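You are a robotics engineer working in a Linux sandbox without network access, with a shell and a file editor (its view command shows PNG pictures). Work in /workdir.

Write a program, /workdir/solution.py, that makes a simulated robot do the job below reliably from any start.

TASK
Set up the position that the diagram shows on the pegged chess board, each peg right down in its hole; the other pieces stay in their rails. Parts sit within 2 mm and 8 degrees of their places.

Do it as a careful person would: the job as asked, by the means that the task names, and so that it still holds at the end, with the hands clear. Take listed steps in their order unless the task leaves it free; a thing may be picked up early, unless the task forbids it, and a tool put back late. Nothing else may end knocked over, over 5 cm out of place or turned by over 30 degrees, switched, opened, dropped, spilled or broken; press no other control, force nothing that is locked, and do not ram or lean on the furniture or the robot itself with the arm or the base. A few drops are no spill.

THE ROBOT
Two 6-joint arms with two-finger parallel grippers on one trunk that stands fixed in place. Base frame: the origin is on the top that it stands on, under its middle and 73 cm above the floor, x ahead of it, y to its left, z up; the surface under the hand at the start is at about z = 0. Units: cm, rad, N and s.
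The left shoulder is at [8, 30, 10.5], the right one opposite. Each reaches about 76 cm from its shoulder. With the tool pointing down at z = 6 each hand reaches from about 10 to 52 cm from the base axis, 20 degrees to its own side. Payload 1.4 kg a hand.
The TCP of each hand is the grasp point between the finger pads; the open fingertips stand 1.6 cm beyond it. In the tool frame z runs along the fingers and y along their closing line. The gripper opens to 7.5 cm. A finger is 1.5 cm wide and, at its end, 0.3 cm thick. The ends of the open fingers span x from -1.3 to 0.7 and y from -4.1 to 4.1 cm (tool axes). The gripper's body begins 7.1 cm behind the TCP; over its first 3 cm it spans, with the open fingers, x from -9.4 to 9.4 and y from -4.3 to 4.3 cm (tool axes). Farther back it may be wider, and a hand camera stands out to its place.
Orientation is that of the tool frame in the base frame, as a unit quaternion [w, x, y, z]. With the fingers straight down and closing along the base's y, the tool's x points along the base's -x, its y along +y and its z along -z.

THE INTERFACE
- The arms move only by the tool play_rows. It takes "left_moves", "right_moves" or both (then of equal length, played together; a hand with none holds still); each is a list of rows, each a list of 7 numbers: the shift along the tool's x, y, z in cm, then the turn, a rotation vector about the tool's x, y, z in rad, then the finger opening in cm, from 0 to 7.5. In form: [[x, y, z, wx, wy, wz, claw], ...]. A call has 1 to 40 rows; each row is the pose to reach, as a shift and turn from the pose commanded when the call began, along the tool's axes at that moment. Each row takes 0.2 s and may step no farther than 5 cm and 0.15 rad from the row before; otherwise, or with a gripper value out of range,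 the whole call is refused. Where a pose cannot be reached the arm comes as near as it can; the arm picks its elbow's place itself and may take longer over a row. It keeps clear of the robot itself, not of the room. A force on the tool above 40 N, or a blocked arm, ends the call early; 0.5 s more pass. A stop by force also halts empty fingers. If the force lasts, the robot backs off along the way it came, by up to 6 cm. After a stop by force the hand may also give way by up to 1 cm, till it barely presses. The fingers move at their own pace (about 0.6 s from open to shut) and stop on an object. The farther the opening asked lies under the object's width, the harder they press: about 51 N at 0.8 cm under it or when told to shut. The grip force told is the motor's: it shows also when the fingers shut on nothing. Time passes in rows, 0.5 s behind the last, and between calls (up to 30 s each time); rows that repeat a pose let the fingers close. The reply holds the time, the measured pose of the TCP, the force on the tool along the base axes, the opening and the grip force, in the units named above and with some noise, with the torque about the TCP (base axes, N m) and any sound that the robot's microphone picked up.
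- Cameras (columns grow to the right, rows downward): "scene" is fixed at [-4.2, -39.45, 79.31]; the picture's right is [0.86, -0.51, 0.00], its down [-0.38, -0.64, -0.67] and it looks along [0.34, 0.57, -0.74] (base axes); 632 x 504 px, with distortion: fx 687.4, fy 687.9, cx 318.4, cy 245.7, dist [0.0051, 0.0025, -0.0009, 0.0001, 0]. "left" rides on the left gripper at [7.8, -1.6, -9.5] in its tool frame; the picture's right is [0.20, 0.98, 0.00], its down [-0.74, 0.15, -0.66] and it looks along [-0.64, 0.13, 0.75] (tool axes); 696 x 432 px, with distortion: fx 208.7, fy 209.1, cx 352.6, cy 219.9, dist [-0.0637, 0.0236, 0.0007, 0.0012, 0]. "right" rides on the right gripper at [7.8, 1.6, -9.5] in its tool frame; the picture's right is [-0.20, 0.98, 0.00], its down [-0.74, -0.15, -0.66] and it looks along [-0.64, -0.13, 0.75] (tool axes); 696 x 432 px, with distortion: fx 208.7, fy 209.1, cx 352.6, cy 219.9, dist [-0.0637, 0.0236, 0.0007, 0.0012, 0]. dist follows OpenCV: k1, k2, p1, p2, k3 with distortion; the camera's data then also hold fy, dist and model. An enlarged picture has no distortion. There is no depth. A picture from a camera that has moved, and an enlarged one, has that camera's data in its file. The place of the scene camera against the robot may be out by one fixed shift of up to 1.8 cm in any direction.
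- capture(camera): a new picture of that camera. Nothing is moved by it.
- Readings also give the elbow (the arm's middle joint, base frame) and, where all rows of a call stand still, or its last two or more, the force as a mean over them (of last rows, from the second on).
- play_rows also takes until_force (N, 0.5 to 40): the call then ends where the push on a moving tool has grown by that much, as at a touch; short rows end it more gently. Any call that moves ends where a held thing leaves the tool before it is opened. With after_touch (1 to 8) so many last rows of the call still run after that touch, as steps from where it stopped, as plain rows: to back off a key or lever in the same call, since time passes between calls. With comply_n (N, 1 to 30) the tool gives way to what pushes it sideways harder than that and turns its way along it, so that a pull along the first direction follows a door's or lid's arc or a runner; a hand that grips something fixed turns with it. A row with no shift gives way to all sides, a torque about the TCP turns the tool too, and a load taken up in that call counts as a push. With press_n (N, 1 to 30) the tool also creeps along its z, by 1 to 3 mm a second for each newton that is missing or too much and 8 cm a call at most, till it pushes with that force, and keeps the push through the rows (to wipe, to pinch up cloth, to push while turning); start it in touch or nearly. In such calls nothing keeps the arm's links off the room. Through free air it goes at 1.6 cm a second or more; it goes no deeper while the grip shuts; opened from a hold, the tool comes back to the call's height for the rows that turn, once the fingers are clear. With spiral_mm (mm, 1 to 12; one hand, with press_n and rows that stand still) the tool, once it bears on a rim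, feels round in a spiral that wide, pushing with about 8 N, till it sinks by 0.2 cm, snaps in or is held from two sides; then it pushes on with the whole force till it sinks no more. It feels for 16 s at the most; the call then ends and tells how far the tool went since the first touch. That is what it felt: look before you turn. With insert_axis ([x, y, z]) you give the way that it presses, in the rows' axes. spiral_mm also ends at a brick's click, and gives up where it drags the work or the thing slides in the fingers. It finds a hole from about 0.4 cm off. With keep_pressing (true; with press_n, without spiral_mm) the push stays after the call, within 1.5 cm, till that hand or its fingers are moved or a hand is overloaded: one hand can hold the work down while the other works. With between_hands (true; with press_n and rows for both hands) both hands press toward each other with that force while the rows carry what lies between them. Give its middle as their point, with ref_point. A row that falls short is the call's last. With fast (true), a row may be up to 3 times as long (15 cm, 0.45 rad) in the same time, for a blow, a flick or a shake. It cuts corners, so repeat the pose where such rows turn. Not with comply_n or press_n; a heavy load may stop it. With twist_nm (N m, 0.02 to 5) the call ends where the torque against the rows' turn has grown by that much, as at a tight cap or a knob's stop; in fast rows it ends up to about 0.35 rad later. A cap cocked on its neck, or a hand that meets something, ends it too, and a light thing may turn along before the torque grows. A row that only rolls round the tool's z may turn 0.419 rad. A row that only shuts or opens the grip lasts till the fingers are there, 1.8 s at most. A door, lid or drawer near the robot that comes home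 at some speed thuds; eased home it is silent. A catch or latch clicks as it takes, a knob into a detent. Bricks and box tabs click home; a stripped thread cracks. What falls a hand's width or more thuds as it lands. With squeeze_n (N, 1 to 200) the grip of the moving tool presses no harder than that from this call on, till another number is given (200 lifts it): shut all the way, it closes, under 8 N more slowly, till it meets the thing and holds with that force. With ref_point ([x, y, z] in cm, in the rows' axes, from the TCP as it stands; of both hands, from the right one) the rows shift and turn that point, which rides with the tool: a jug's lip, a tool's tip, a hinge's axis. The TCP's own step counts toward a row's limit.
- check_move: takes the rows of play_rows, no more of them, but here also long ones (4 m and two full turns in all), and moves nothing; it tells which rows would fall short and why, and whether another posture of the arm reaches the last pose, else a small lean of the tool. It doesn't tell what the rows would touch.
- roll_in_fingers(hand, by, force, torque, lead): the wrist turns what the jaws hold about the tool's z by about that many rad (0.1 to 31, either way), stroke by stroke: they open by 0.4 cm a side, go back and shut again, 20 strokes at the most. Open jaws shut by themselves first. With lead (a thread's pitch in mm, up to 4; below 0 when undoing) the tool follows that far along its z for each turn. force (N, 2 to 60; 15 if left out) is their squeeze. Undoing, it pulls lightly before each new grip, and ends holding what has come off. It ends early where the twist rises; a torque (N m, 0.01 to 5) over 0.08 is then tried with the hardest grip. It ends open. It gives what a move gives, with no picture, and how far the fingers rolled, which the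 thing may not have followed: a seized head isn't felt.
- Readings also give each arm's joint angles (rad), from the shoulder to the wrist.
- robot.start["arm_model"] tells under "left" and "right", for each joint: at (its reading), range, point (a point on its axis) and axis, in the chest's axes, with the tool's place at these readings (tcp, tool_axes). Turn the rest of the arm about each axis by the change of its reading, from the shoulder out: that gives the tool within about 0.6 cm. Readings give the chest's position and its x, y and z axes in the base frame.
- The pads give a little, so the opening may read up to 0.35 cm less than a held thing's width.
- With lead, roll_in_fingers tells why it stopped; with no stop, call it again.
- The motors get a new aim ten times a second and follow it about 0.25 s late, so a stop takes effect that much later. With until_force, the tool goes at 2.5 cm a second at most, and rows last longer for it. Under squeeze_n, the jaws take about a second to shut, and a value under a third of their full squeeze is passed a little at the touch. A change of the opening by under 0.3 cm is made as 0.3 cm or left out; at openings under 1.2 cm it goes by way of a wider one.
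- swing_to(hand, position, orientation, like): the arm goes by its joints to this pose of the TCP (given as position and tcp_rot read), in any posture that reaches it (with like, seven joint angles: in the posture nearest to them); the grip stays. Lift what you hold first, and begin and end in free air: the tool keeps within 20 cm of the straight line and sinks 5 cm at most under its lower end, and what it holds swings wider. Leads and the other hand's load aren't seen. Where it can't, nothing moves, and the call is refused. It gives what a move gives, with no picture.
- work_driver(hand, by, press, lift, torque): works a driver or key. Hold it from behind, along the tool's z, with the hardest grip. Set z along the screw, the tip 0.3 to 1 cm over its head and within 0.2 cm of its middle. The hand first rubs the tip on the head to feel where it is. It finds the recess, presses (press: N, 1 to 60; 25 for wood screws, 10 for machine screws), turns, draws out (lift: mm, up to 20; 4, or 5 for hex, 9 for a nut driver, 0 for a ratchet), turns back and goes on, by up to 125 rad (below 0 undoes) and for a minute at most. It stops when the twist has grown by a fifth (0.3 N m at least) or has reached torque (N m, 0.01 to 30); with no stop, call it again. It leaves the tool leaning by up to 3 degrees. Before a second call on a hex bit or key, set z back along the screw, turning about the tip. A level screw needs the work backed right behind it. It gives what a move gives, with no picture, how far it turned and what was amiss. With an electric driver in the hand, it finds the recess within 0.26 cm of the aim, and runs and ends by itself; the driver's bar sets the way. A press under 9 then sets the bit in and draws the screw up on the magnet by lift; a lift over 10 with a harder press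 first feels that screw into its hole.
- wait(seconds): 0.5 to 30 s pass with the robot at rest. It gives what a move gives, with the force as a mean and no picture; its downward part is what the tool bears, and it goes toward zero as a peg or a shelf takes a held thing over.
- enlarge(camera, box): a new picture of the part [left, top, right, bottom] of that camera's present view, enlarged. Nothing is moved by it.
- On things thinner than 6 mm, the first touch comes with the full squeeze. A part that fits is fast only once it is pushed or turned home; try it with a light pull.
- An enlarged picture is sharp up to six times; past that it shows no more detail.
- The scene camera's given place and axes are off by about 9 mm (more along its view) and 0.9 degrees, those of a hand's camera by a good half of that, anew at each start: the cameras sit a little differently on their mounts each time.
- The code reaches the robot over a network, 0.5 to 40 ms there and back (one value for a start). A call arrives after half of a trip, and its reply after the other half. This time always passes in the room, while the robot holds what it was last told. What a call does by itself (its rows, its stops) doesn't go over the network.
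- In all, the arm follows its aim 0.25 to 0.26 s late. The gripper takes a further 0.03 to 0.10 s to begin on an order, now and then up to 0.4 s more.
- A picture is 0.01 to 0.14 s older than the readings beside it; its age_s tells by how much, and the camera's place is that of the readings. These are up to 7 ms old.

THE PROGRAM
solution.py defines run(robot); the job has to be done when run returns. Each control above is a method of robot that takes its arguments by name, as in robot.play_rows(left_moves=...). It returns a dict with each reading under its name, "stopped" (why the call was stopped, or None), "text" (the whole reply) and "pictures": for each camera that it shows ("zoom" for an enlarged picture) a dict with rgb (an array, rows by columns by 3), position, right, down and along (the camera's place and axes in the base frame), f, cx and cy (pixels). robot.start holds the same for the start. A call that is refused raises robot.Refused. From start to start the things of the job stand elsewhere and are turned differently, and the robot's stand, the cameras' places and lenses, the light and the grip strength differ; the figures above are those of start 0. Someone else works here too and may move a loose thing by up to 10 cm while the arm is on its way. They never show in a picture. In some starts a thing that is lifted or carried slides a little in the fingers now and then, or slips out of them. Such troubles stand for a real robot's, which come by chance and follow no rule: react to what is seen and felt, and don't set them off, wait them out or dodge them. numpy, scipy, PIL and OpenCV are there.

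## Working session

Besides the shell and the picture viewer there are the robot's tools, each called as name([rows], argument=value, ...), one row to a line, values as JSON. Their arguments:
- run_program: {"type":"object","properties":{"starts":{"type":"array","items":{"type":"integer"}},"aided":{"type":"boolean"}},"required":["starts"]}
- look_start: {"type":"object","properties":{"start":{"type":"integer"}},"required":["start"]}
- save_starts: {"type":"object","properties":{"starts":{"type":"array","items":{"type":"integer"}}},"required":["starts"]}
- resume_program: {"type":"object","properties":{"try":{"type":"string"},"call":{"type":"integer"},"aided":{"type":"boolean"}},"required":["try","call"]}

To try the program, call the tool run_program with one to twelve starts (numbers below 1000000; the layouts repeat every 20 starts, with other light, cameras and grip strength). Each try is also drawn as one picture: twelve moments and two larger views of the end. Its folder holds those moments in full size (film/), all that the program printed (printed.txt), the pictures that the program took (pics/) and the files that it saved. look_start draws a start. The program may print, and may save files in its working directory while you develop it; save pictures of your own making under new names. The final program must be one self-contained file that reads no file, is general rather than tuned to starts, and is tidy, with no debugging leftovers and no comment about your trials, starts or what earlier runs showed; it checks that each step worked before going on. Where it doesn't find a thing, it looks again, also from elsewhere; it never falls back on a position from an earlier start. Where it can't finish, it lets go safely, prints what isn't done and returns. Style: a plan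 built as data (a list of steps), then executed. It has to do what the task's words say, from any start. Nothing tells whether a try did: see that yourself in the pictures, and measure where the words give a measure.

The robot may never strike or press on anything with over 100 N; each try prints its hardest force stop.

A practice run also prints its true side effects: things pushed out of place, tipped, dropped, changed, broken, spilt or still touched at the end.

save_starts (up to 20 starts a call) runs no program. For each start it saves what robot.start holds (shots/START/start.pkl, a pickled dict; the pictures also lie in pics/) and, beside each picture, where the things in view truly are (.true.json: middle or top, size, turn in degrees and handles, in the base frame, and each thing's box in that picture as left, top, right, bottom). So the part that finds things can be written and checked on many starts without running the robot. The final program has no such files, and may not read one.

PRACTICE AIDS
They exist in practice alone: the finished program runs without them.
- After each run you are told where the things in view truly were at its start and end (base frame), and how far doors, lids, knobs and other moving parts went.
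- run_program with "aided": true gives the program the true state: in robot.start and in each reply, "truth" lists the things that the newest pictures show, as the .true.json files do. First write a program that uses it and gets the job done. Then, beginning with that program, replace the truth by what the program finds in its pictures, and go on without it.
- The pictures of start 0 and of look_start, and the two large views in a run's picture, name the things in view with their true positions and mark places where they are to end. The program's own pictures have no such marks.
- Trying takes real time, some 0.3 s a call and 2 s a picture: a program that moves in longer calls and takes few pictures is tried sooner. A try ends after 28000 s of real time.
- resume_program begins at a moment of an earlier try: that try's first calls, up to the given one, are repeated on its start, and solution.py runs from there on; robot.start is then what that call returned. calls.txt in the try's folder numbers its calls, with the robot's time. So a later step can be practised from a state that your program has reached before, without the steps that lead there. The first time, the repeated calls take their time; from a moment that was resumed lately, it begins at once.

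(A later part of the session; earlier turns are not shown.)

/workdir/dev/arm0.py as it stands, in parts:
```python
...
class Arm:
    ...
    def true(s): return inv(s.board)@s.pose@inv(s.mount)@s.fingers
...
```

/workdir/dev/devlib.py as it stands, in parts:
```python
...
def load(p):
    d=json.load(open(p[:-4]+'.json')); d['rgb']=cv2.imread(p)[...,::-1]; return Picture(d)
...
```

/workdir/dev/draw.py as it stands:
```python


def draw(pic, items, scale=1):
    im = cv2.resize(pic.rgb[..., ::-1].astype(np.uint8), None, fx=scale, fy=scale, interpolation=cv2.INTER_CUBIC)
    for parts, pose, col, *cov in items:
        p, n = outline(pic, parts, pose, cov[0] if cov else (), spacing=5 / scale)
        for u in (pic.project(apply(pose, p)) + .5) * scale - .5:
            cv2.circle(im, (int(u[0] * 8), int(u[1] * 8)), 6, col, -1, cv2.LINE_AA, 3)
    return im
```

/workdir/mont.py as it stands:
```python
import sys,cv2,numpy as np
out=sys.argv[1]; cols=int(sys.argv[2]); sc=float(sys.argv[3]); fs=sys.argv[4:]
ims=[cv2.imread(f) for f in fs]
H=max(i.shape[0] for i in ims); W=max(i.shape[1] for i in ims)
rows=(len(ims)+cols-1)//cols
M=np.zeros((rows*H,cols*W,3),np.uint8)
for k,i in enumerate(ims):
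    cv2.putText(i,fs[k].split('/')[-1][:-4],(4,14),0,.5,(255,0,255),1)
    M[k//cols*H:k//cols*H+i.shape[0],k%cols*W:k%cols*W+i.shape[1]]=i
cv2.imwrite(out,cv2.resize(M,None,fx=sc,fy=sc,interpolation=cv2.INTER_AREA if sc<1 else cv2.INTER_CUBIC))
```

```bash
cd /workdir; cat dev/p3_checker.py; cat dev/devlib.py; cat dev/t9.py
```

```text
# ---------------------------------------------------------------- checker patterns (board and diagram)

Checker = namedtuple("Checker", "pose points")


def crossings(flat, radius):
    """Strength and phase (twice the bearing of the light squares) of checker crossings in a flattened picture."""
    r = int(np.ceil(radius))
    x, y = np.mgrid[-r:r + 1, -r:r + 1].astype(np.float32)
    d, a = np.hypot(x, y), np.arctan2(y, x)
    w = np.clip(radius + .5 - d, 0, 1) * np.clip(d / (.4 * radius), 0, 1)
    unseen = cv2.dilate(np.isnan(flat).astype(np.uint8), (w > 0).astype(np.uint8)) > 0
    flat = np.nan_to_num(flat)

    def mean(image, k):
        return cv2.filter2D(image, -1, (w * k / w.sum()).astype(np.float32))

    second = mean(flat, np.cos(2 * a)) + 1j * mean(flat, np.sin(2 * a))
    first = np.hypot(mean(flat, np.cos(a)), mean(flat, np.sin(a)))
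    level = mean(flat, 1)
    spread = np.sqrt(np.maximum(mean(flat * flat, 1) - level ** 2, 0))
    strength = (abs(second) - first) / (spread + .03 * level + 1) * np.pi / 2
    return np.where(unseen, -1, strength), second / (abs(second) + 1e-6)


def fit_plane(pic, pose, points, pixels):
    fit = least_squares(lambda m: (pic.project(apply(nudged(pose, m), points)) - pixels).ravel(), np.zeros(6),
                        loss="soft_l1", f_scale=0.4, x_scale=[.05] * 3 + [1] * 3, max_nfev=40)
    return nudged(pose, fit.x), norm(fit.fun.reshape(-1, 2), axis=1)


def seen_crossings(pic, pose, pitch, reach, span=3, n=30):
    """The crossings that lie within `reach` squares of where the pose has them: {lattice index: place}."""
    xs = np.arange(-(span + 1) * n, (span + 1) * n + 1) * pitch / n
    flat = cv2.GaussianBlur(pic.sample(apply(pose, plane_grid(xs, xs)), pic.grey), (0, 0), .7)
    strength, phase = crossings(flat, .3 * n)
    flat, r, found = np.nan_to_num(flat), int(np.ceil(reach * n)), {}
    for i, j in product(range(-span, span + 1), repeat=2):
        top, left = (i + span + 1) * n - r, (j + span + 1) * n - r
        window = np.s_[top:top + 2 * r + 1, left:left + 2 * r + 1]
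        score = np.where((-1) ** (i + j) * phase[window].imag > .7, strength[window], -1)
        a, b = np.unravel_index(score.argmax(), score.shape)
        if score[a, b] > .5:
            spot = np.array([[[b + left, a + top]]], np.float32)
            cv2.cornerSubPix(flat, spot, (n // 6, n // 6), (-1, -1), (3, 20, .01))
            if norm(spot[0, 0] - (b + left, a + top)) < 2:
                found[i, j] = np.array([*(spot[0, 0, ::-1] / n - span - 1) * pitch, 0])
    return found


def refine_checker(pic, pose, pitch, reaches=(.3, .1, .06)):
    """Pull a close guess of a checker's pose in the camera's frame onto its inner crossings."""
    for reach in reaches:
        found = seen_crossings(pic, pose, pitch, reach)
        if len(found) < 7:
            return None
        points = np.array([(i * pitch, j * pitch, 0) for i, j in found])
        pixels = pic.project(apply(pose, list(found.values())))
        pose, miss = fit_plane(pic, pose, points, pixels)
        good = miss < max(.5, 3 * np.median(miss))
        if good.sum() < 7 or np.linalg.svd(points[good] - points[good].mean(0))[1][1] < pitch:
            return None
        pose, miss = fit_plane(pic, pose, points[good], pixels[good])
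    return Checker(pose, points[good]) if np.median(miss) < .8 else None


def lattice_scores(pic, pose, pitch, covers):
    """How well the eight by eight squares fit when they are slid by whole squares: {slide: score}."""
    found = seen_crossings(pic, pose, pitch, .12, span=9, n=18)
    nodes = plane_grid(*[np.arange(-9.0, 10)] * 2).reshape(-1, 3) * pitch
    pixels, ahead, aside = (pic.project(apply(pose, nodes + d)) for d in ((0, 0, 0), (pitch, 0, 0), (0, pitch, 0)))
    width = np.linalg.svd(np.stack([ahead - pixels, aside - pixels], -1), compute_uv=False)[:, 1]
    plain = pic.shows(pixels, 12) & (width > 7)
    for cover in covers:
        plain &= depth_in(cover, pixels) < -8
    votes = np.where(plain, -.35, 0).reshape(19, 19)
    for i, j in found:
        votes[i + 9, j + 9] = 1
    return {(i, j): votes[i + 6:i + 13, j + 6:j + 13].sum()
            for i, j in product(range(-6, 7), repeat=2) if (i + j) % 2 == 0}


def grow_lattice(spots, phases, seed, n):
    """The crossings that form one lattice with the seed: {lattice index: number of the spot}."""
    bearing = (np.angle(phases[seed]) / 2 + np.pi / 2) % (np.pi / 2) - np.pi / 4
    offsets = spots - spots[seed]
    distance, like = norm(offsets, axis=1), (phases * phases[seed].conj()).real
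    first = (0, 0) if (phases[seed] * np.exp(-2j * bearing)).imag > 0 else (1, 0)
    nodes = {first: seed}
    for k, step in enumerate(np.eye(2, dtype=int)):
        along = offsets @ [np.cos(bearing + k * np.pi / 2), np.sin(bearing + k * np.pi / 2)]
        near = np.flatnonzero((abs(along) > .93 * distance) & (abs(distance / n - 1.1) < .5) & (like < -.6))
        if not len(near):
            return nodes
        best = near[distance[near].argmin()]
        nodes[tuple(first + step * int(np.sign(along[best])))] = best
    for _ in range(12):
        index, places = np.array(list(nodes), float), spots[list(nodes.values())]
        for node in {(i + a, j + b) for i, j in nodes for a, b in product((-1, 0, 1), repeat=2)} - set(nodes):
            w = 1 / (.3 + ((index - node) ** 2).sum(1, keepdims=True))
            guess = np.linalg.lstsq(w * np.column_stack([np.ones(len(w)), index - node]), w * places, rcond=None)[0][0]
            miss = norm(spots - guess, axis=1)
            k = miss.argmin()
            if miss[k] < .2 * n and like[k] * (-1) ** (sum(node) + sum(first)) > .5 and k not in nodes.values():
                nodes[node] = k
        if len(nodes) == len(index):
            break
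    return nodes


def find_checker(pic, rough, pitch, covers=(), tilt=12):
    """Find a checker that lies near a rough plane and is turned by under 45 degrees in it."""
    n = 16
    xs = np.arange(-15 * n, 15 * n) * pitch / n
    strength, phase = crossings(pic.sample(apply(rough, plane_grid(xs, xs)), pic.grey), .3 * n)
    spots = np.argwhere((strength > .45) & (strength == maximum_filter(strength, n // 2)))
    spots = spots[np.argsort(-strength[tuple(spots.T)])][:400]
    taken, best = set(), None
    for seed in range(min(len(spots), 80)):
        nodes = {} if seed in taken else grow_lattice(spots, phase[tuple(spots.T)], seed, n)
        if len(nodes) < 9:
            continue
        taken |= set(nodes.values())
        index = np.array(list(nodes), float)
        index -= 2 * np.round(index.mean(0) / 2)
        places = xs[spots[list(nodes.values())]]
        shape = np.linalg.lstsq(np.column_stack([index, np.ones(len(index))]), places, rcond=None)[0]
        pose = rough @ frame(turn(UP * yaw_of(shape.T)), [*shape[2], 0])
        flat = ((0, 0), (0, 1))
        pose, _ = fit_plane(pic, pose, np.pad(index * pitch, flat), pic.project(apply(rough, np.pad(places, flat))))
        if pose[:3, 2] @ rough[:3, 2] < np.cos(np.radians(tilt)):
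            continue
        scores = lattice_scores(pic, pose, pitch, covers)
        (runner_up, _), (score, slide) = sorted((v, k) for k, v in scores.items())[-2:]
        if score > max(runner_up + 2, 10) and (best is None or score > best[0]):
            best = score, pose @ frame(None, [slide[0] * pitch, slide[1] * pitch, 0])
    return best and refine_checker(pic, best[1], pitch)
import glob,json,pickle,time,sys,os
for f in sorted(glob.glob('/workdir/dev/p[0-9]_*.py')): exec(compile(open(f).read(),f,'exec'))
exec(open('/workdir/dev/draw.py').read())
np.set_printoptions(precision=2,suppress=True,linewidth=170)
def load(p):
    d=json.load(open(p[:-4]+'.json')); d['rgb']=cv2.imread(p)[...,::-1]; return Picture(d)
def tile(ims,cols,out='/workdir/tmp/m.png',sc=1):
    H=max(i.shape[0] for i in ims); W=max(i.shape[1] for i in ims); rows=-(-len(ims)//cols)
    M=np.zeros((rows*H,cols*W,3),np.uint8)
    for k,i in enumerate(ims): M[k//cols*H:k//cols*H+i.shape[0],k%cols*W:k%cols*W+i.shape[1]]=i
    cv2.imwrite(out,cv2.resize(M,None,fx=sc,fy=sc,interpolation=cv2.INTER_AREA if sc<1 else cv2.INTER_CUBIC))
def truth(s):
    return [t for t in json.load(open(f'/workdir/shots/{s%20}/pics/000_scene.true.json'))['things'] if t['name']=='pegged chess board'][0]['centre']
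exec(open('devlib.py').read())
for s in range(20):
    o=[]
    for c in ('scene','left','right'):
        pic=load(f'../shots/{s}/pics/000_{c}.png'); t=time.time()
        r=find_checker(pic,inv(pic.pose)@frame(None,[35,0,3.3]),3.0)
        o.append('%s -'%c[0] if not r else '%s %d %s'%(c[0],len(r.points),((pic.pose@r.pose)[:2,3]-truth(s)[:2]).round(1)))
    pic=load(f'../shots/{s}/pics/000_scene.png')
    CARD=frame(turn([0,-np.radians(65),0]),[62,0,14])
    r=find_checker(pic,inv(pic.pose)@CARD,3.2,tilt=30)
    if r:
        P=pic.pose@r.pose; o.append('card %d %s %s'%(len(r.points),P[:3,3]-[*truth(s)[:2],0],P[:3,2]))
    print(s,*o,'%.2f'%(time.time()-t),sep=' | ')
```

```bash
cd /workdir; cat dev/base.py; cat dev/arm0.py; cat dev/e4.py
```

```text
import cv2
import numpy as np
from scipy.ndimage import map_coordinates, maximum_filter
from scipy.optimize import least_squares
from scipy.spatial.transform import Rotation

PITCH = 3.0
BOARD_TOP = 3.3


def frame(rot=None, pos=(0, 0, 0)):
    out = np.eye(4)
    if rot is not None:
        out[:3, :3] = rot
    out[:3, 3] = pos
    return out


def turn(vec):
    return Rotation.from_rotvec(vec).as_matrix()


def turn_of(rot):
    return Rotation.from_matrix(rot[:3, :3]).as_rotvec()


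def apply(pose, points):
    return np.asarray(points, float) @ pose[:3, :3].T + pose[:3, 3]


inv = np.linalg.inv
norm = np.linalg.norm


def tool_rot(heading, lean):
    """Fingers down, leaning forward by `lean` degrees toward `heading` degrees."""
    return (turn([0, 0, np.radians(heading)]) @ turn([0, -np.radians(lean), 0])
            @ np.diag([-1.0, 1.0, -1.0]))


def read_pose(reply, side):
    w, x, y, z = reply[side + "_tcp_rot"]
    return frame(Rotation.from_quat([x, y, z, w]).as_matrix(), reply[side + "_position"])


class Picture:
    def __init__(self, data):
        self.rgb = np.asarray(data["rgb"], np.float32)
        axes = np.column_stack([data["right"], data["down"], data["along"]])
        self.pose = frame(Rotation.from_matrix(axes).as_matrix(), data["position"])
        self.f = np.array([data["f"], data.get("fy", data["f"])], float)
        self.c = np.array([data["cx"], data["cy"]], float)
        self.dist = np.array(data.get("dist", np.zeros(5)), float)

    def project(self, points):
        """Pixels of points given in the camera's frame."""
        z = np.maximum(points[..., 2], 1e-3)
        x, y = np.clip(points[..., 0] / z, -3, 3), np.clip(points[..., 1] / z, -3, 3)
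        k1, k2, p1, p2, k3 = self.dist
        r2 = x * x + y * y
        gain = 1 + r2 * (k1 + r2 * (k2 + r2 * k3))
        u = x * gain + 2 * p1 * x * y + p2 * (r2 + 2 * x * x)
        v = y * gain + p1 * (r2 + 2 * y * y) + 2 * p2 * x * y
        return np.stack([u, v], -1) * self.f + self.c

    def rays(self, pixels):
        k = np.array([[self.f[0], 0, self.c[0]], [0, self.f[1], self.c[1]], [0, 0, 1]])
        crit = (cv2.TERM_CRITERIA_COUNT, 40, 0)
        xy = cv2.undistortPointsIter(np.asarray(pixels, float).reshape(-1, 1, 2), k, self.dist, None, None, crit)[:, 0]
        return np.column_stack([xy, np.ones(len(xy))])

    def sample(self, points, image=None):
        """Colours at points of the camera's frame (a 2-D array of them); NaN outside the picture."""
        uv = self.project(points).astype(np.float32)
        image = self.rgb if image is None else image
        return cv2.remap(image, uv[..., 0], uv[..., 1], cv2.INTER_LINEAR,
                         borderMode=cv2.BORDER_CONSTANT, borderValue=(np.nan,) * 3)


class Kinematics:
    def __init__(self, start, side):
        model = start["arm_model"][side]
        self.used = [i for i, a in enumerate(model["axis"]) if norm(a) > 0.5]
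        self.at = np.array(model["at"])[self.used]
        self.range = np.array(model["range"])[self.used]
        self.points = np.array(model["point"])[self.used]
        self.axes = np.array(model["axis"])[self.used]
        self.axes /= norm(self.axes, axis=1)[:, None]
        self.chest = frame(np.array(start["chest axes"]).T, start["chest position"])
        self.tool = frame(Rotation.from_matrix(np.array(model["tool_axes"]).T).as_matrix(), model["tcp"])
        self.foot = apply(self.chest, self.points[0])

    def forward(self, q):
        pose, jac = self.chest, []
        for point, axis, rot in zip(self.points, self.axes, turn(self.axes * (q - self.at)[:, None])):
            jac.append((apply(pose, point), pose[:3, :3] @ axis))
            pose = pose @ frame(rot, point - rot @ point)
        pose = pose @ self.tool
        at, along = np.array(jac).transpose(1, 0, 2)
        return pose, np.vstack([np.cross(along, pose[:3, 3] - at).T, along.T])

    def solve(self, goal, q=None):
        """Joint angles for a tool pose, or None."""
        if q is None:
            q = self.at.copy()
            d = goal[:3, 3] - self.foot
            q[0] = np.arctan2(d[1], d[0]) * self.axes[0, 2]
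        weight = np.array([1, 1, 1, 20, 20, 20.0])
        for _ in range(40):
            pose, jac = self.forward(q)
            miss = weight * np.r_[goal[:3, 3] - pose[:3, 3], turn_of(goal[:3, :3] @ pose[:3, :3].T)]
            if norm(miss) < 0.01:
                return q
            jac = jac * weight[:, None]
            step = np.linalg.solve(jac.T @ jac + 0.5 * np.eye(6), jac.T @ miss)
            q = np.clip(q + step / max(1, abs(step).max() / 0.4), *self.range.T)
        return None

    def margin(self, q):
        return min((q - self.range[:, 0]).min(), (self.range[:, 1] - q).min())


def plane_grid(xs, ys):
    x, y = np.meshgrid(xs, ys, indexing="ij")
    return np.stack([x, y, np.zeros_like(x)], -1)


def fit_plane_pose(pic, pose, points, pixels):
    """Pose of a plane in the camera's frame from points on it and their pixels."""
    def moved(p):
        return pose @ frame(turn(p[:3]), p[3:])
    fit = least_squares(lambda p: (pic.project(apply(moved(p), points)) - pixels).ravel(),
                        np.zeros(6), loss="soft_l1", f_scale=0.4, x_scale=[.05] * 3 + [1] * 3)
    return moved(fit.x), norm(fit.fun.reshape(-1, 2), axis=1)


def crossings(flat, radius):
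    """Strength and phase of checker crossings in a flattened picture."""
    r = int(np.ceil(radius))
    x, y = np.mgrid[-r:r + 1, -r:r + 1].astype(np.float32)
    d, a = np.hypot(x, y), np.arctan2(y, x)
    w = np.clip(radius + .5 - d, 0, 1) * np.clip(d / (.4 * radius), 0, 1)
    w /= w.sum()
    bad = cv2.dilate(np.isnan(flat).astype(np.uint8), (w > 0).astype(np.uint8)) > 0
    flat = np.nan_to_num(flat)
    def mean(img, k):
        return cv2.filter2D(img, -1, (w * k).astype(np.float32))
    second = mean(flat, np.cos(2 * a)) + 1j * mean(flat, np.sin(2 * a))
    first = np.hypot(mean(flat, np.cos(a)), mean(flat, np.sin(a)))
    level = mean(flat, 1)
    spread = np.sqrt(np.maximum(mean(flat * flat, 1) - level ** 2, 0))
    floor = spread + .03 * level + 1
    strength = (np.abs(second) - first) / floor * np.pi / 2
    strength[bad] = -1
    return strength, second


def corner_points():
    k = np.arange(-3, 4)
    index = plane_grid(k, k).reshape(-1, 3)
    return index


def refine_checker(pic, grey, pose, pitch, reaches=(.4, .12, .06)):
    """Pull a guess of a checker's pose (camera frame) onto its 49 inner crossings."""
    index = corner_points()
    sign = np.where((index[:, 0] + index[:, 1]) % 2 == 0, 1, -1)
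    n = 36
    for reach in reaches:
        xs = np.arange(-4 * n, 4 * n + 1) * pitch / n
        flat = pic.sample(apply(pose, plane_grid(xs, xs)), grey)
        strength, second = crossings(cv2.GaussianBlur(flat, (0, 0), .7), .3 * n)
        r = int(np.ceil(reach * n))
        points, seen = [], []
        for ij, s in zip(index, sign):
            i, j = (ij[:2] + 4).astype(int) * n
            window = np.s_[i - r:i + r + 1, j - r:j + r + 1]
            score = np.where(s * second[window].imag > .7 * abs(second[window]), strength[window], -1)
            a, b = np.unravel_index(score.argmax(), score.shape)
            if score[a, b] < .5:
                continue
            a, b = a + i - r, b + j - r
            spot = np.array([[[b, a]]], np.float32)
            cv2.cornerSubPix(np.nan_to_num(flat), spot, (6, 6), (-1, -1), (3, 20, .01))
            if norm(spot[0, 0] - (b, a)) < 2:
                points.append(ij * pitch)
                seen.append([*((spot[0, 0, ::-1] / n - 4) * pitch), 0])
        if len(points) < 6:
            return None
        points, pixels = np.array(points), pic.project(apply(pose, seen))
        pose, miss = fit_plane_pose(pic, pose, points, pixels)
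        good = miss < max(.5, 3 * np.median(miss))
        if good.sum() < 6:
            return None
        pose, miss = fit_plane_pose(pic, pose, points[good], pixels[good])
    return pose, points[good], pixels[good], miss

import pickle
np.set_printoptions(precision=2,suppress=True,linewidth=170)
LOG=open('log.txt','w'); REC=[]
def say(*a): print(*a,file=LOG,flush=True)
class Arm:
    def __init__(s,robot,side,board):
        s.robot,s.side=robot,side; s.r=robot.start
        s.kin=Kinematics(robot.start,side); s.pose=read_pose(s.r,side); s.cmd=s.pose; s.g=7.5
        s.q=s.kin.at.copy()
        s.mount=inv(Picture(robot.start['pictures'][side]).pose)@s.pose
        s.fingers=s.mount; s.board=board
        s.band=np.array([[.009,.012,.017,.016,.013,.015]]*2)
    def note(s,r):
        s.r=r; h=s.side; s.pose=read_pose(r,h); s.width=r[h+'_grip_width']; s.force=np.array(r[h+'_force'])
        q=np.array(r[h+'_joint angles'])[s.kin.used]; q2=s.kin.solve(s.pose,q)
        s.q=q if q2 is None else (q+q2)/2
        s.extra=[l for l in r['text'].split('\n') if not l.startswith(('left_','right_','chest','time_s','truth')) and 'joints allow' not in l]
        if s.extra or r['stopped']: say('   !!',r['stopped'],s.extra)
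    def swing(s,T):
        q=Rotation.from_matrix(T[:3,:3]).as_quat()
        s.note(s.robot.swing_to(hand=s.side,position=T[:3,3].tolist(),orientation=[float(v) for v in (q[3],*q[:3])])); s.cmd=T
    def go(s,T,g=None,step=3,hold=0,**k):
        if g is not None: s.g=g
        D=inv(s.cmd)@T; d=D[:3,3]; w=turn_of(D)
        n=int(max(1,np.ceil(norm(d)/step),np.ceil(norm(w)/.12)))
        rows=[[float(x) for x in [*(d*(i+1)/n),*(w*(i+1)/n),s.g]] for i in range(n)]
        rows+=[rows[-1]]*hold
        s.note(s.robot.play_rows(**{s.side+'_moves':rows},**k)); s.cmd=T
    def goal(s,G): return s.board@G@inv(s.fingers)@s.mount
    def true(s): return inv(s.board)@s.pose@inv(s.mount)@s.fingers
    def settle(s,T,point,tol=(.06,.06,.08),tries=12):
        tol=np.array([*tol,.012,.012,.02]); tr=[]
        for it in range(tries):
            _,J=s.kin.forward(s.q)
            arm=s.pose[:3,:3]@point
            J=np.vstack([J[:3]+np.cross(J[3:].T,arm).T,J[3:]])/tol[:,None]
            e=np.r_[apply(T,point)-apply(s.pose,point),turn_of(T[:3,:3]@s.pose[:3,:3].T)]/tol
            tr.append(round(float(norm(e)),1))
            if norm(e)<1.3: break
            best=None
            for m in range(1,64):
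                use=np.array([m>>j&1 for j in range(6)],bool)
                dq=np.zeros(6); dq[use]=np.linalg.lstsq(J[:,use],e,rcond=None)[0]
                c=norm(e-J@dq)**2+((norm(J,axis=0)*.0025)**2)[use].sum()
                if best is None or c<best[0]: best=(c,dq,use)
            _,dq,use=best
            way=(dq>0).astype(int); j=np.arange(6)
            qc0=s.kin.solve(s.cmd,s.q)
            lead=np.clip(qc0-s.q,-.6*s.band[0],.6*s.band[1])
            qc=np.where(use,s.q+dq+np.sign(dq)*s.band[way,j],s.q+lead)
            q0=s.q
            s.go(s.kin.forward(qc)[0],step=.6)
            moved=(s.q-q0)*np.sign(dq)>.0012
            lag=(qc-s.q)*np.sign(dq)
            s.band[way,j]=np.clip(np.where(use,np.where(moved,.5*s.band[way,j]+.5*lag,s.band[way,j]+.002),s.band[way,j]),.002,.04)
        say('   settle',tr)
    def look(s,tag=''):
        r=s.robot.capture(camera=s.side); pic=Picture(r['pictures'][s.side])
        res=refine_checker(pic,pic.rgb[...,1].copy(),inv(pic.pose)@s.board,3.0)
        if res is None: say('no board'); return
        s.board=pic.pose@res[0]; s.pose=pic.pose@s.mount
        say('   look',tag,len(res[1]),'%.2f'%res[3].mean(),'tip',apply(s.true(),[0,0,1.6]),np.degrees(turn_of(s.true()[:3,:3]@s.want[:3,:3].T)) if hasattr(s,'want') else '','F',s.force,'w',s.width)
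        return pic
    def zoom(s,point,half,tag=''):
        pic=Picture(s.robot.start['pictures'][s.side]); u,v=pic.project(apply(s.fingers,point))
        r=s.robot.enlarge(camera=s.side,box=[int(x) for x in (u-half*1.6,v-half,u+half*1.6,v+half)])
        z=Picture(r['pictures']['zoom'])
        REC.append(dict(tag=tag,side=s.side,pic=r['pictures']['zoom'],board=s.board,fingers=s.fingers,width=s.width,truth=r.get('truth')))
        return z
    def calib(s):
        z=s.zoom([0,0,.6],60,'calib'); cov=hulls_of(z,finger_parts(s.width,True)[1::2],s.mount)
        s.fingers,q=fit_outline(z,finger_parts(s.width),s.mount,[.01,.01,.01,.5,.5,.5],-1,45,cov)
        D=inv(s.mount)@s.fingers; say('calib',q,D[:3,3],np.degrees(turn_of(D)))
def tip_pose(p,R): return frame(R,np.array(p,float)-R@[0,0,1.6])
def square(n): return np.array([(int(n[1])-4.5)*3,(3.5-'abcdefgh'.index(n[0]))*3,0])
TIP=np.array([0,0,1.6]); UP=np.array([0,0,1.])
def run(robot):
    B=frame(None,np.array([t for t in robot.start['truth'] if t['name']=='pegged chess board'][0]['centre'])+[0,0,1.2])
    a=Arm(robot,'left',B)
    a.swing(frame(tool_rot(-10,25),[33,27,18]))
    a.go(a.goal(tip_pose([3,5,14],tool_rot(-20,30)))); a.look(); a.calib()
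    for nm,seat,ht,dest,hd in (('pawn',[-2.3,19.1,-.2],1.1,'b3',-45),('king',[2.3,21.9,-.2],2.3,'g2',-45),('rook',[-11.5,19.1,-.2],1.7,'d1',-45)):
        say('=====',nm)
        seat=np.array(seat); R=tool_rot(hd,25); a.want=frame(R)
        a.go(a.goal(tip_pose(seat+UP*8,R)),g=3.4); a.look('above')
        a.go(a.goal(tip_pose(seat+UP*(ht+2),R)),step=2); a.look('near')
        for k in range(3):
            a.settle(a.goal(tip_pose(seat+UP*ht,R)),TIP,(.1,.1,.1)); a.look('at')
            if norm(apply(a.true(),TIP)-seat-UP*ht)<.15: break
        a.zoom([0,0,1.6],42,nm+' open')
        a.go(a.cmd,g=0,hold=2); a.look('shut'); a.zoom([0,0,1.6],42,nm+' shut')
        held=inv(a.true())@frame(None,seat)
        say('grip',a.r['left_gripper_force'])
        for k in range(5):
            a.go(frame(None,UP*.5)@a.cmd); say('  lift',apply(a.true(),TIP),a.force,a.width)
        a.go(frame(None,UP*6)@a.cmd); a.look('up'); a.zoom([0,0,1.6],42,nm+' up')
        d=square(dest)
        a.go(a.goal(frame(None,d+UP*8)@inv(held))); a.look('over')
        a.go(a.goal(frame(None,d+UP*2.2)@inv(held))); a.look('low')
        peg=apply(held,[0,0,-.9])
        for k in range(3):
            a.settle(a.goal(frame(None,d+UP*1.2)@inv(held)),peg); a.look('hover')
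            e=apply(a.true(),peg)-d-UP*.3; say('  peg err',e)
            if norm(e)<.1: break
        a.zoom([0,0,1.6],42,nm+' hover')
        t=a.r['time_s']
        a.go(a.cmd,hold=3,press_n=10,spiral_mm=3,insert_axis=(a.true()[:3,:3].T@-UP).tolist())
        say('time',a.r['time_s']-t)
        a.cmd=a.pose
        a.look('in'); say('  peg',apply(a.true(),peg)-d); a.zoom([0,0,1.6],42,nm+' in')
        a.go(a.cmd,g=3.4,hold=1); a.look('open'); a.zoom([0,0,1.6],42,nm+' released')
        a.go(frame(None,UP*8)@a.cmd)
        a.swing(a.pose)
    pickle.dump(REC,open('rec.pkl','wb'))
```

```bash
cd /workdir/dev; python - <<'E'
s=open('p3_checker.py').read()
s=s.replace("like[k] * (-1) ** (sum(node) + sum(first)) > .5","like[k] * (-1) ** ((sum(node) + sum(first)) % 2) > .5")
open('p3_checker.py','w').write(s)
E
python t9.py; cat draw.py; cat ../runs/006_start17/log.txt | grep -v "stops so far" | head -150
```

```text
0 | s 49 [-1.3 -0.4] | l - | r - | card 43 [24.71  5.08 13.26] [-0.86  0.01  0.51] | 0.27
1 | s 49 [0.3 0.4] | l - | r 17 [-0.1 -0. ] | card 44 [26.13  5.63 13.89] [-0.86  0.02  0.5 ] | 0.46
2 | s - | l - | r - | 0.22
3 | s 35 [-1.9  0.4] | l - | r - | card 37 [22.34  2.86 13.37] [-0.86  0.01  0.51] | 0.29
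4 | s - | l - | r - | card 48 [23.3  10.69 15.13] [-0.87 -0.02  0.5 ] | 0.28
5 | s 49 [ 1.3 -2. ] | l - | r - | card 42 [26.23  4.62 17.71] [-0.88  0.01  0.48] | 0.37
6 | s 49 [0.8 0.3] | l - | r - | 0.37
7 | s 49 [0.6 2.1] | l - | r - | card 45 [25.76  5.05 15.05] [-0.87 -0.01  0.5 ] | 0.34
8 | s 49 [-0.5 -0.1] | l - | r - | card 45 [25.34  6.59 14.76] [-0.87 -0.01  0.49] | 0.26
9 | s 49 [-0.7 -1.2] | l - | r 17 [1.  0.4] | card 45 [25.02 -2.89 13.89] [-0.87  0.    0.5 ] | 0.45
10 | s 49 [-2.2 -3.1] | l - | r - | card 45 [23.77  4.23 13.31] [-0.86  0.01  0.51] | 0.33
11 | s - | l - | r - | card 37 [25.46 -2.05 14.49] [-0.87 -0.01  0.49] | 0.41
12 | s 49 [-0.1 -0.1] | l - | r 18 [-1.4  0.1] | card 43 [25.04 -2.63 13.27] [-0.86 -0.01  0.52] | 0.45
13 | s 49 [ 0.4 -0. ] | l 13 [-1.5 -0.2] | r - | card 46 [25.65  4.7  14.75] [-0.87  0.    0.5 ] | 0.28
14 | s 49 [-0.4 -0.4] | l - | r - | card 44 [24.89  4.9  15.24] [-0.87 -0.01  0.5 ] | 0.34
15 | s 25 [-1.2  0.5] | l 14 [-1.3  0.2] | r - | 0.16
16 | s 49 [ 1.1 -1.1] | l - | r - | card 43 [26.26  3.72 11.86] [-0.87  0.    0.5 ] | 0.42
17 | s 25 [-0.6  8. ] | l - | r - | 0.11
18 | s 35 [0.8 0.2] | l - | r - | 0.24
19 | s 49 [0.7 1.2] | l - | r - | card 46 [25.88  5.66 14.02] [-0.86 -0.01  0.51] | 0.31


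def draw(pic, items, scale=1):
    im = cv2.resize(pic.rgb[..., ::-1].astype(np.uint8), None, fx=scale, fy=scale, interpolation=cv2.INTER_CUBIC)
    for parts, pose, col, *cov in items:
        p, n = outline(pic, parts, pose, cov[0] if cov else (), spacing=5 / scale)
        for u in (pic.project(apply(pose, p)) + .5) * scale - .5:
            cv2.circle(im, (int(u[0] * 8), int(u[1] * 8)), 6, col, -1, cv2.LINE_AA, 3)
    return im
   look  28 0.16 tip [ 2.16  6.15 14.17]  F [-3.5  3.1 -2.7] w 7.5
calib 0.6256677272066837 [-0.01 -0.29  0.23] [ 0.07  0.07 -0.01]
===== pawn
   look above 41 0.22 tip [-1.7  19.34  7.87] [1.25 1.97 3.01] F [ 3.2 -1.1  1.9] w 3.42
   look near 29 0.32 tip [-2.73 19.54  2.82] [1.12 2.35 0.48] F [ 3.  -1.4  1. ] w 3.42
   settle [20.5, 3.1, 2.9, 0.7]
   look at 25 0.21 tip [-2.18 19.11  0.93] [-0.4  -0.06 -0.39] F [-1.7 -0.3  1. ] w 3.42
   look shut 26 0.30 tip [-2.41 19.16  0.89] [-0.12  0.71 -0.41] F [-0.7 -0.1  3.5] w 1.43
grip 49.5
  lift [-2.39 19.18  0.91] [-1.6 -0.4  0.5] 1.43
  lift [-2.44 19.22  0.96] [-3.  -0.1 -2.4] 1.43
  lift [-2.45 19.24  1.28] [-1.3 -0.6 -2.8] 1.43
  lift [-2.49 19.25  1.65] [-1.3  0.1 -2.1] 1.43
  lift [-2.89 19.4   1.84] [-0.4 -0.4 -1.6] 1.43
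   look up 35 0.17 tip [-2.34 19.14  7.83] [ 0.4   1.78 -0.53] F [ 0.3 -0.4 -2.2] w 1.43
   look over 36 0.16 tip [-5.9   8.29  8.5 ] [ 0.49  2.21 -2.43] F [-3.7  2.5 -1.9] w 1.43
   look low 31 0.21 tip [-5.27  7.91  3.77] [ 0.73  2.2  -0.85] F [ 0.8 -0.3  1.6] w 1.43
   settle [23.1, 7.8, 2.4, 3.2, 2.7, 1.8, 2.1, 1.4, 1.6, 1.6, 1.3, 1.4]
   look hover 26 0.20 tip [-4.51  7.48  2.31] [-0.85 -0.27 -0.56] F [0.2 0.1 0.1] w 1.43
  peg err [ 0.13 -0.11  0.02]
   settle [3.3, 1.8, 1.5, 1.6, 1.4, 1.3, 1.5, 1.4, 1.4, 1.4, 1.7, 1.6]
   look hover 30 0.21 tip [-4.64  7.56  2.27] [-0.64  0.06 -0.32] F [0.5 0.4 0.7] w 1.43
  peg err [-0.01 -0.02 -0.02]
   !! None ['the left tool went since the first touch: [0.0, 0.02, -0.03]']
time 18.5
   look in 23 0.21 tip [-4.61  7.58  1.11] [-3.63 -3.2  -1.68] F [-1.8  1.5 10.8] w 1.43
  peg [ 0.13 -0.1  -0.86]
   look open 20 0.25 tip [-4.79  7.77  0.53] [-2.97 -2.49 -1.55] F [-0.3  1.8  2.6] w 3.42
===== king
no board
no board
   settle [26.0, 2.8, 0.9]
no board
no board
grip 49.9
  lift [ 2.39 21.85  2.17] [ 0.1 -1.   0.8] 1.68
  lift [ 2.34 21.87  2.17] [-1.8 -0.1 -2. ] 1.68
  lift [ 2.3  21.88  2.47] [-1.5  0.1 -2.8] 1.68
  lift [ 2.34 21.86  2.92] [-2.  -0.3 -2.4] 1.68
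  lift [ 2.29 21.89  3.22] [-1.4 -1.3 -2.9] 1.68
   look up 45 0.18 tip [ 3.38 21.08  9.43] [-0.67 -0.54  0.41] F [ 0.8 -1.7 -2. ] w 1.68
   look over 43 0.15 tip [-8.31 -6.89  9.96] [-1.33 -1.03 -0.94] F [-2.2  3.8 -3.5] w 1.68
   look low 40 0.17 tip [-8.08 -7.06  5.35] [ 0.82 -0.07  0.08] F [-0.9 -0.2  0.7] w 1.68
   settle [27.3, 4.7, 4.6, 2.8, 2.3, 2.4, 2.3, 2.4, 2.3, 2.2, 2.2, 2.2]
   look hover 40 0.17 tip [-7.42 -7.67  3.64] [-0.83 -1.86  0.83] F [-0.3  0.5  0.4] w 1.68
  peg err [ 0.04 -0.15  0.09]
   settle [3.3, 3.0, 2.5, 2.4, 2.4, 2.4, 2.4, 2.4, 2.3, 2.3, 2.3, 2.5]
   look hover 40 0.18 tip [-7.42 -7.65  3.64] [-0.8  -1.81  1.08] F [-0.1  1.   2. ] w 1.68
  peg err [ 0.05 -0.12  0.09]
   settle [3.0, 2.6, 2.5, 2.5, 2.5, 2.5, 2.5, 2.5, 2.5, 2.5, 2.5, 2.5]
   look hover 41 0.21 tip [-7.42 -7.64  3.63] [-0.8  -1.83  1.07] F [-0.5 -0.4  3. ] w 1.68
  peg err [ 0.04 -0.12  0.08]
time 6.700000000000003
   look in 37 0.21 tip [-6.78 -8.27  3.62] [-4.15 -4.42  1.75] F [ 2.3 -3.9 10.3] w 1.68
  peg [ 0.83 -0.93  0.38]
   look open 33 0.17 tip [-7.95 -6.26  1.52] [ 0.7  -1.65  1.65] F [-0.4  0.1  1. ] w 3.39
===== rook
   look above 27 0.28 tip [-10.13  18.88   8.46] [-0.7  -1.2   2.78] F [ 0.5 -0.7  1.4] w 3.39
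   look near 15 0.49 tip [-11.81  19.49   3.46] [0.79 1.84 0.61] F [ 3.  -0.8  1.9] w 3.39
   settle [20.4, 3.1, 2.4, 5.3, 0.9]
   look at 16 0.36 tip [-11.33  19.1    1.4 ] [-0.03  0.26 -0.12] F [-0.1  1.3  1.2] w 3.39
   settle [2.0, 1.9, 1.5, 1.8, 0.5]
   look at 17 0.39 tip [-11.58  19.07   1.51] [0.17 0.24 0.06] F [ 1.1 -1.5  1.9] w 3.39
   look shut 13 0.42 tip [-11.36  19.06   1.52] [-0.19  0.03 -0.46] F [ 1.2 -0.5  2.4] w 1.71
grip 49.7
  lift [-11.36  19.08   1.52] [ 1.8  1.4 -1. ] 1.71
  lift [-11.43  19.11   1.6 ] [-0.4  1.  -2.7] 1.71
  lift [-11.38  19.1    2.06] [ 1.   0.  -3.5] 1.71
  lift [-11.29  19.04   2.63] [ 0.8  0.5 -2.3] 1.71
  lift [-11.26  19.07   3.13] [-0.1  0.9 -1.8] 1.71
   look up 19 0.26 tip [-10.92  18.82   9.5 ] [-0.73 -1.22 -0.24] F [-0.5 -0.1 -2.1] w 1.71
   look over 34 0.18 tip [-11.49   2.48   9.09] [ 0.65  1.12 -2.08] F [-1.8  3.7 -2. ] w 1.71
   look low 29 0.18 tip [-11.05   1.97   4.28] [ 1.12  1.21 -1.2 ] F [ 0.  -0.5  1.8] w 1.71
   settle [23.4, 4.9, 1.6, 2.2, 3.6, 1.9, 1.7, 1.7, 1.7, 1.6, 1.8, 1.8]
   look hover 29 0.21 tip [-10.36   1.32   2.92] [-1.1  -0.76 -0.29] F [ 0.9 -1.   2.3] w 1.71
  peg err [ 0.03 -0.19  0.  ]
   settle [3.5, 1.8, 2.1, 2.0, 1.7, 1.6, 1.5, 1.5, 1.6, 1.5, 1.4, 1.4]
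   look hover 27 0.22 tip [-10.39   1.41   2.88] [-0.79 -0.76 -0.44] F [ 0.1 -0.3  0.6] w 1.71
  peg err [ 0.   -0.08 -0.04]
time 18.5
   look in 23 0.25 tip [-10.26   1.25   1.72] [-6.02 -3.92  0.33] F [ 1.6 -2.7  8.4] w 1.71
  peg [ 0.27 -0.48 -0.89]
   look open 16 0.26 tip [-10.93   2.36   0.5 ] [-3.72 -2.45  0.36] F [-1.4  0.6  5.9] w 3.39
```

```bash
cd /workdir/dev; python - <<'E'
import json
for s in range(20):
    T=json.load(open(f'/workdir/shots/{s}/pics/000_scene.true.json'))['things']
    o={t['name']:t for t in T}
    if s==0:
        for t in T: print({k:v for k,v in t.items() if k!='box'})
    print(s,[ (t['name'],t.get('centre'),t.get('size')) for t in T if 'card' in t['name'] or 'diagram' in t['name'] or 'chess board' in t['name']])
E
```

```text
{'name': 'pegged chess board', 'centre': [31.7, 10.0, 2.1], 'size': [27.6, 27.6, 2.4], 'yaw': -90.0, 'tilt': 0, 'foot_top_z': [0.9, 3.3]}
{'name': 'pegged white rook', 'centre': [20.2, 29.1, 4.5], 'size': [2.1, 2.1, 4.6], 'yaw': -90.0, 'tilt': 0, 'foot_top_z': [2.2, 6.8]}
{'name': 'pegged white pawn', 'centre': [29.4, 29.1, 4.2], 'size': [2.1, 2.1, 4.0], 'yaw': -90.0, 'tilt': 0, 'foot_top_z': [2.2, 6.2]}
{'name': 'pegged white king', 'centre': [34.0, 31.9, 5.6], 'size': [2.1, 2.1, 6.7], 'yaw': -90.0, 'tilt': 0, 'foot_top_z': [2.2, 8.9]}
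{'name': 'pegged white knight', 'centre': [43.2, 31.8, 4.8], 'size': [2.3, 2.1, 5.2], 'yaw': -90.0, 'tilt': 0, 'foot_top_z': [2.2, 7.4]}
{'name': 'pegged black bishop', 'centre': [20.2, -11.9, 4.9], 'size': [2.1, 2.1, 5.4], 'yaw': 90.0, 'tilt': 0, 'foot_top_z': [2.2, 7.6]}
{'name': 'pegged black king', 'centre': [29.4, -11.9, 5.6], 'size': [2.1, 2.1, 6.7], 'yaw': 90.0, 'tilt': 0, 'foot_top_z': [2.2, 8.9]}
{'name': 'pegged black pawn', 'centre': [38.6, -11.9, 4.2], 'size': [2.1, 2.1, 4.0], 'yaw': 90.0, 'tilt': 0, 'foot_top_z': [2.2, 6.2]}
{'name': 'pegged white bishop', 'centre': [38.6, 29.1, 4.9], 'size': [2.1, 2.1, 5.4], 'yaw': -90.0, 'tilt': 0, 'foot_top_z': [2.2, 7.6]}
{'name': 'peg rail', 'centre': [31.7, 30.5, 2.0], 'size': [5.4, 28.0, 2.2], 'yaw': -90.0, 'tilt': 0, 'foot_top_z': [0.9, 3.1]}
{'name': 'pegged white queen', 'centre': [24.8, 31.9, 5.1], 'size': [2.1, 2.1, 5.8], 'yaw': -90.0, 'tilt': 0, 'foot_top_z': [2.2, 8.0]}
{'name': 'pegged black queen', 'centre': [43.2, -9.1, 5.1], 'size': [2.1, 2.1, 5.8], 'yaw': 90.0, 'tilt': 0, 'foot_top_z': [2.2, 8.0]}
{'name': 'pegged black knight', 'centre': [34.0, -9.0, 4.8], 'size': [2.3, 2.1, 5.2], 'yaw': 90.0, 'tilt': 0, 'foot_top_z': [2.2, 7.4]}
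{'name': 'peg rail', 'centre': [31.7, -10.5, 2.0], 'size': [5.4, 28.0, 2.2], 'yaw': -90.0, 'tilt': 0, 'foot_top_z': [0.9, 3.1]}
{'name': 'chess project board', 'centre': [32.2, 10.0, 0.5], 'size': [56.0, 32.0, 0.9], 'yaw': -90.0, 'tilt': 0, 'foot_top_z': [0.0, 0.9]}
{'name': 'pegged black rook', 'centre': [24.8, -9.1, 4.5], 'size': [2.1, 2.1, 4.6], 'yaw': 90.0, 'tilt': 0, 'foot_top_z': [2.2, 6.8]}
0 [('pegged chess board', [31.7, 10.0, 2.1], [27.6, 27.6, 2.4])]
1 [('pegged chess board', [36.7, -5.0, 2.1], [27.6, 27.6, 2.4])]
2 [('pegged chess board', [36.7, 0.0, 2.1], [27.6, 27.6, 2.4]), ('chess diagram', [65.0, 2.0, 13.3], [42.0, 19.3, 26.5])]
3 [('pegged chess board', [31.7, 10.0, 2.1], [27.6, 27.6, 2.4])]
4 [('pegged chess board', [31.7, -5.0, 2.1], [27.6, 27.6, 2.4])]
5 [('pegged chess board', [36.7, 0.0, 2.1], [27.6, 27.6, 2.4])]
6 [('pegged chess board', [36.7, 0.0, 2.1], [27.6, 27.6, 2.4])]
7 [('pegged chess board', [31.7, -5.0, 2.1], [27.6, 27.6, 2.4])]
8 [('pegged chess board', [36.7, 5.0, 2.1], [27.6, 27.6, 2.4])]
9 [('pegged chess board', [36.7, -5.0, 2.1], [27.6, 27.6, 2.4])]
10 [('pegged chess board', [36.7, 0.0, 2.1], [27.6, 27.6, 2.4])]
11 [('pegged chess board', [36.7, 0.0, 2.1], [27.6, 27.6, 2.4])]
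12 [('pegged chess board', [36.7, -10.0, 2.1], [27.6, 27.6, 2.4])]
13 [('pegged chess board', [36.7, 5.0, 2.1], [27.6, 27.6, 2.4])]
14 [('pegged chess board', [36.7, 0.0, 2.1], [27.6, 27.6, 2.4])]
15 [('pegged chess board', [36.7, 5.0, 2.1], [27.6, 27.6, 2.4])]
16 [('pegged chess board', [36.7, 0.0, 2.1], [27.6, 27.6, 2.4])]
17 [('pegged chess board', [36.7, 0.0, 2.1], [27.6, 27.6, 2.4]), ('chess diagram', [64.5, 0.0, 13.3], [42.0, 19.3, 26.5])]
18 [('pegged chess board', [36.7, 0.0, 2.1], [27.6, 27.6, 2.4]), ('chess diagram', [64.5, 0.0, 13.3], [42.0, 19.3, 26.5])]
19 [('pegged chess board', [36.7, 0.0, 2.1], [27.6, 27.6, 2.4])]
```

View /workdir/start0/pics/000_scene.png

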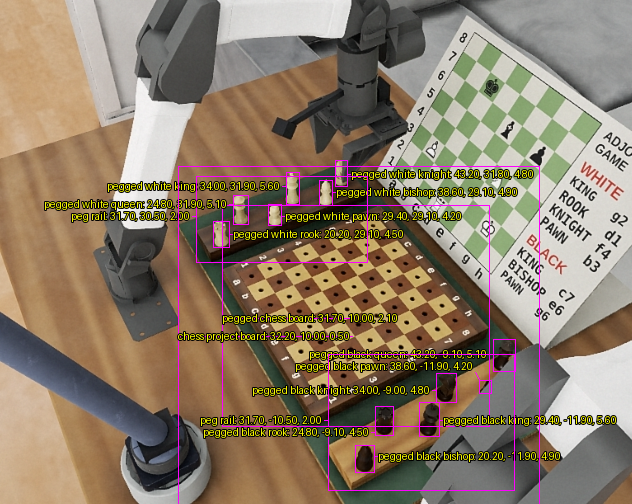

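```bash
cd /workdir; ls runs/005_start17/pics | grep png | tr '\n' ' '; echo; ls runs/006_start17/pics | grep png | tr '\n' ' '; ls runs/006_start17 runs/006_start17/film; python mont.py tmp/m.png 3 0.75 runs/006_start17/pics/00[1-6]_*.png
```

```text
000_left.png 000_right.png 000_scene.png 238_left.png 239_zoom.png 240_zoom.png 242_left.png 243_zoom.png 244_zoom.png 247_left.png 248_zoom.png 249_zoom.png 
000_left.png 000_right.png 000_scene.png 003_left.png 004_zoom.png 007_left.png 009_left.png 013_left.png 014_zoom.png 017_left.png 018_zoom.png 025_left.png 026_zoom.png 029_left.png 031_left.png 046_left.png 061_left.png 062_zoom.png 065_left.png 066_zoom.png 068_left.png 069_zoom.png 073_left.png 076_left.png 079_left.png 080_zoom.png 082_left.png 083_zoom.png 091_left.png 092_zoom.png 095_left.png 097_left.png 112_left.png 126_left.png 141_left.png 142_zoom.png 145_left.png 146_zoom.png 148_left.png 149_zoom.png 153_left.png 156_left.png 161_left.png 167_left.png 168_zoom.png 170_left.png 171_zoom.png 179_left.png 180_zoom.png 182_left.png 184_left.png 199_left.png 213_left.png 214_zoom.png 217_left.png 218_zoom.png 220_left.png 221_zoom.png runs/006_start17:
calls.txt
film
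film.png
log.txt
pics
printed.txt
rec.pkl
solution.py

runs/006_start17/film:
00_0s.png
01_11s.png
02_27s.png
03_37s.png
04_61s.png
05_73s.png
06_89s.png
07_99s.png
08_115s.png
09_129s.png
10_151s.png
11_174s.png
```

View /workdir/tmp/m.png

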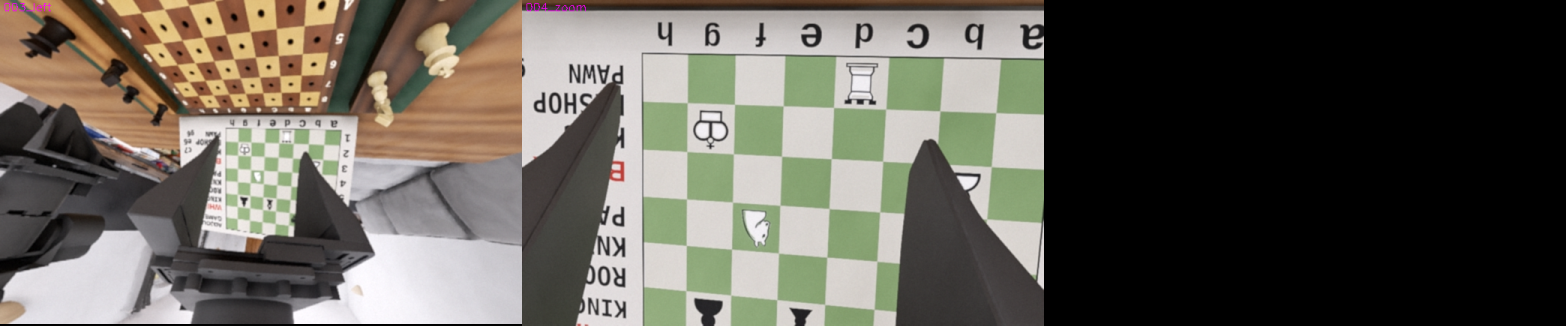

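```bash
cd /workdir/runs/006_start17/pics; python /workdir/mont.py /workdir/tmp/m.png 3 0.9 007_left.png 013_left.png 018_zoom.png 061_left.png 062_zoom.png 069_zoom.png 156_left.png 168_zoom.png 214_zoom.png 141_left.png 142_zoom.png 092_zoom.png
```

```text
(no output)
```

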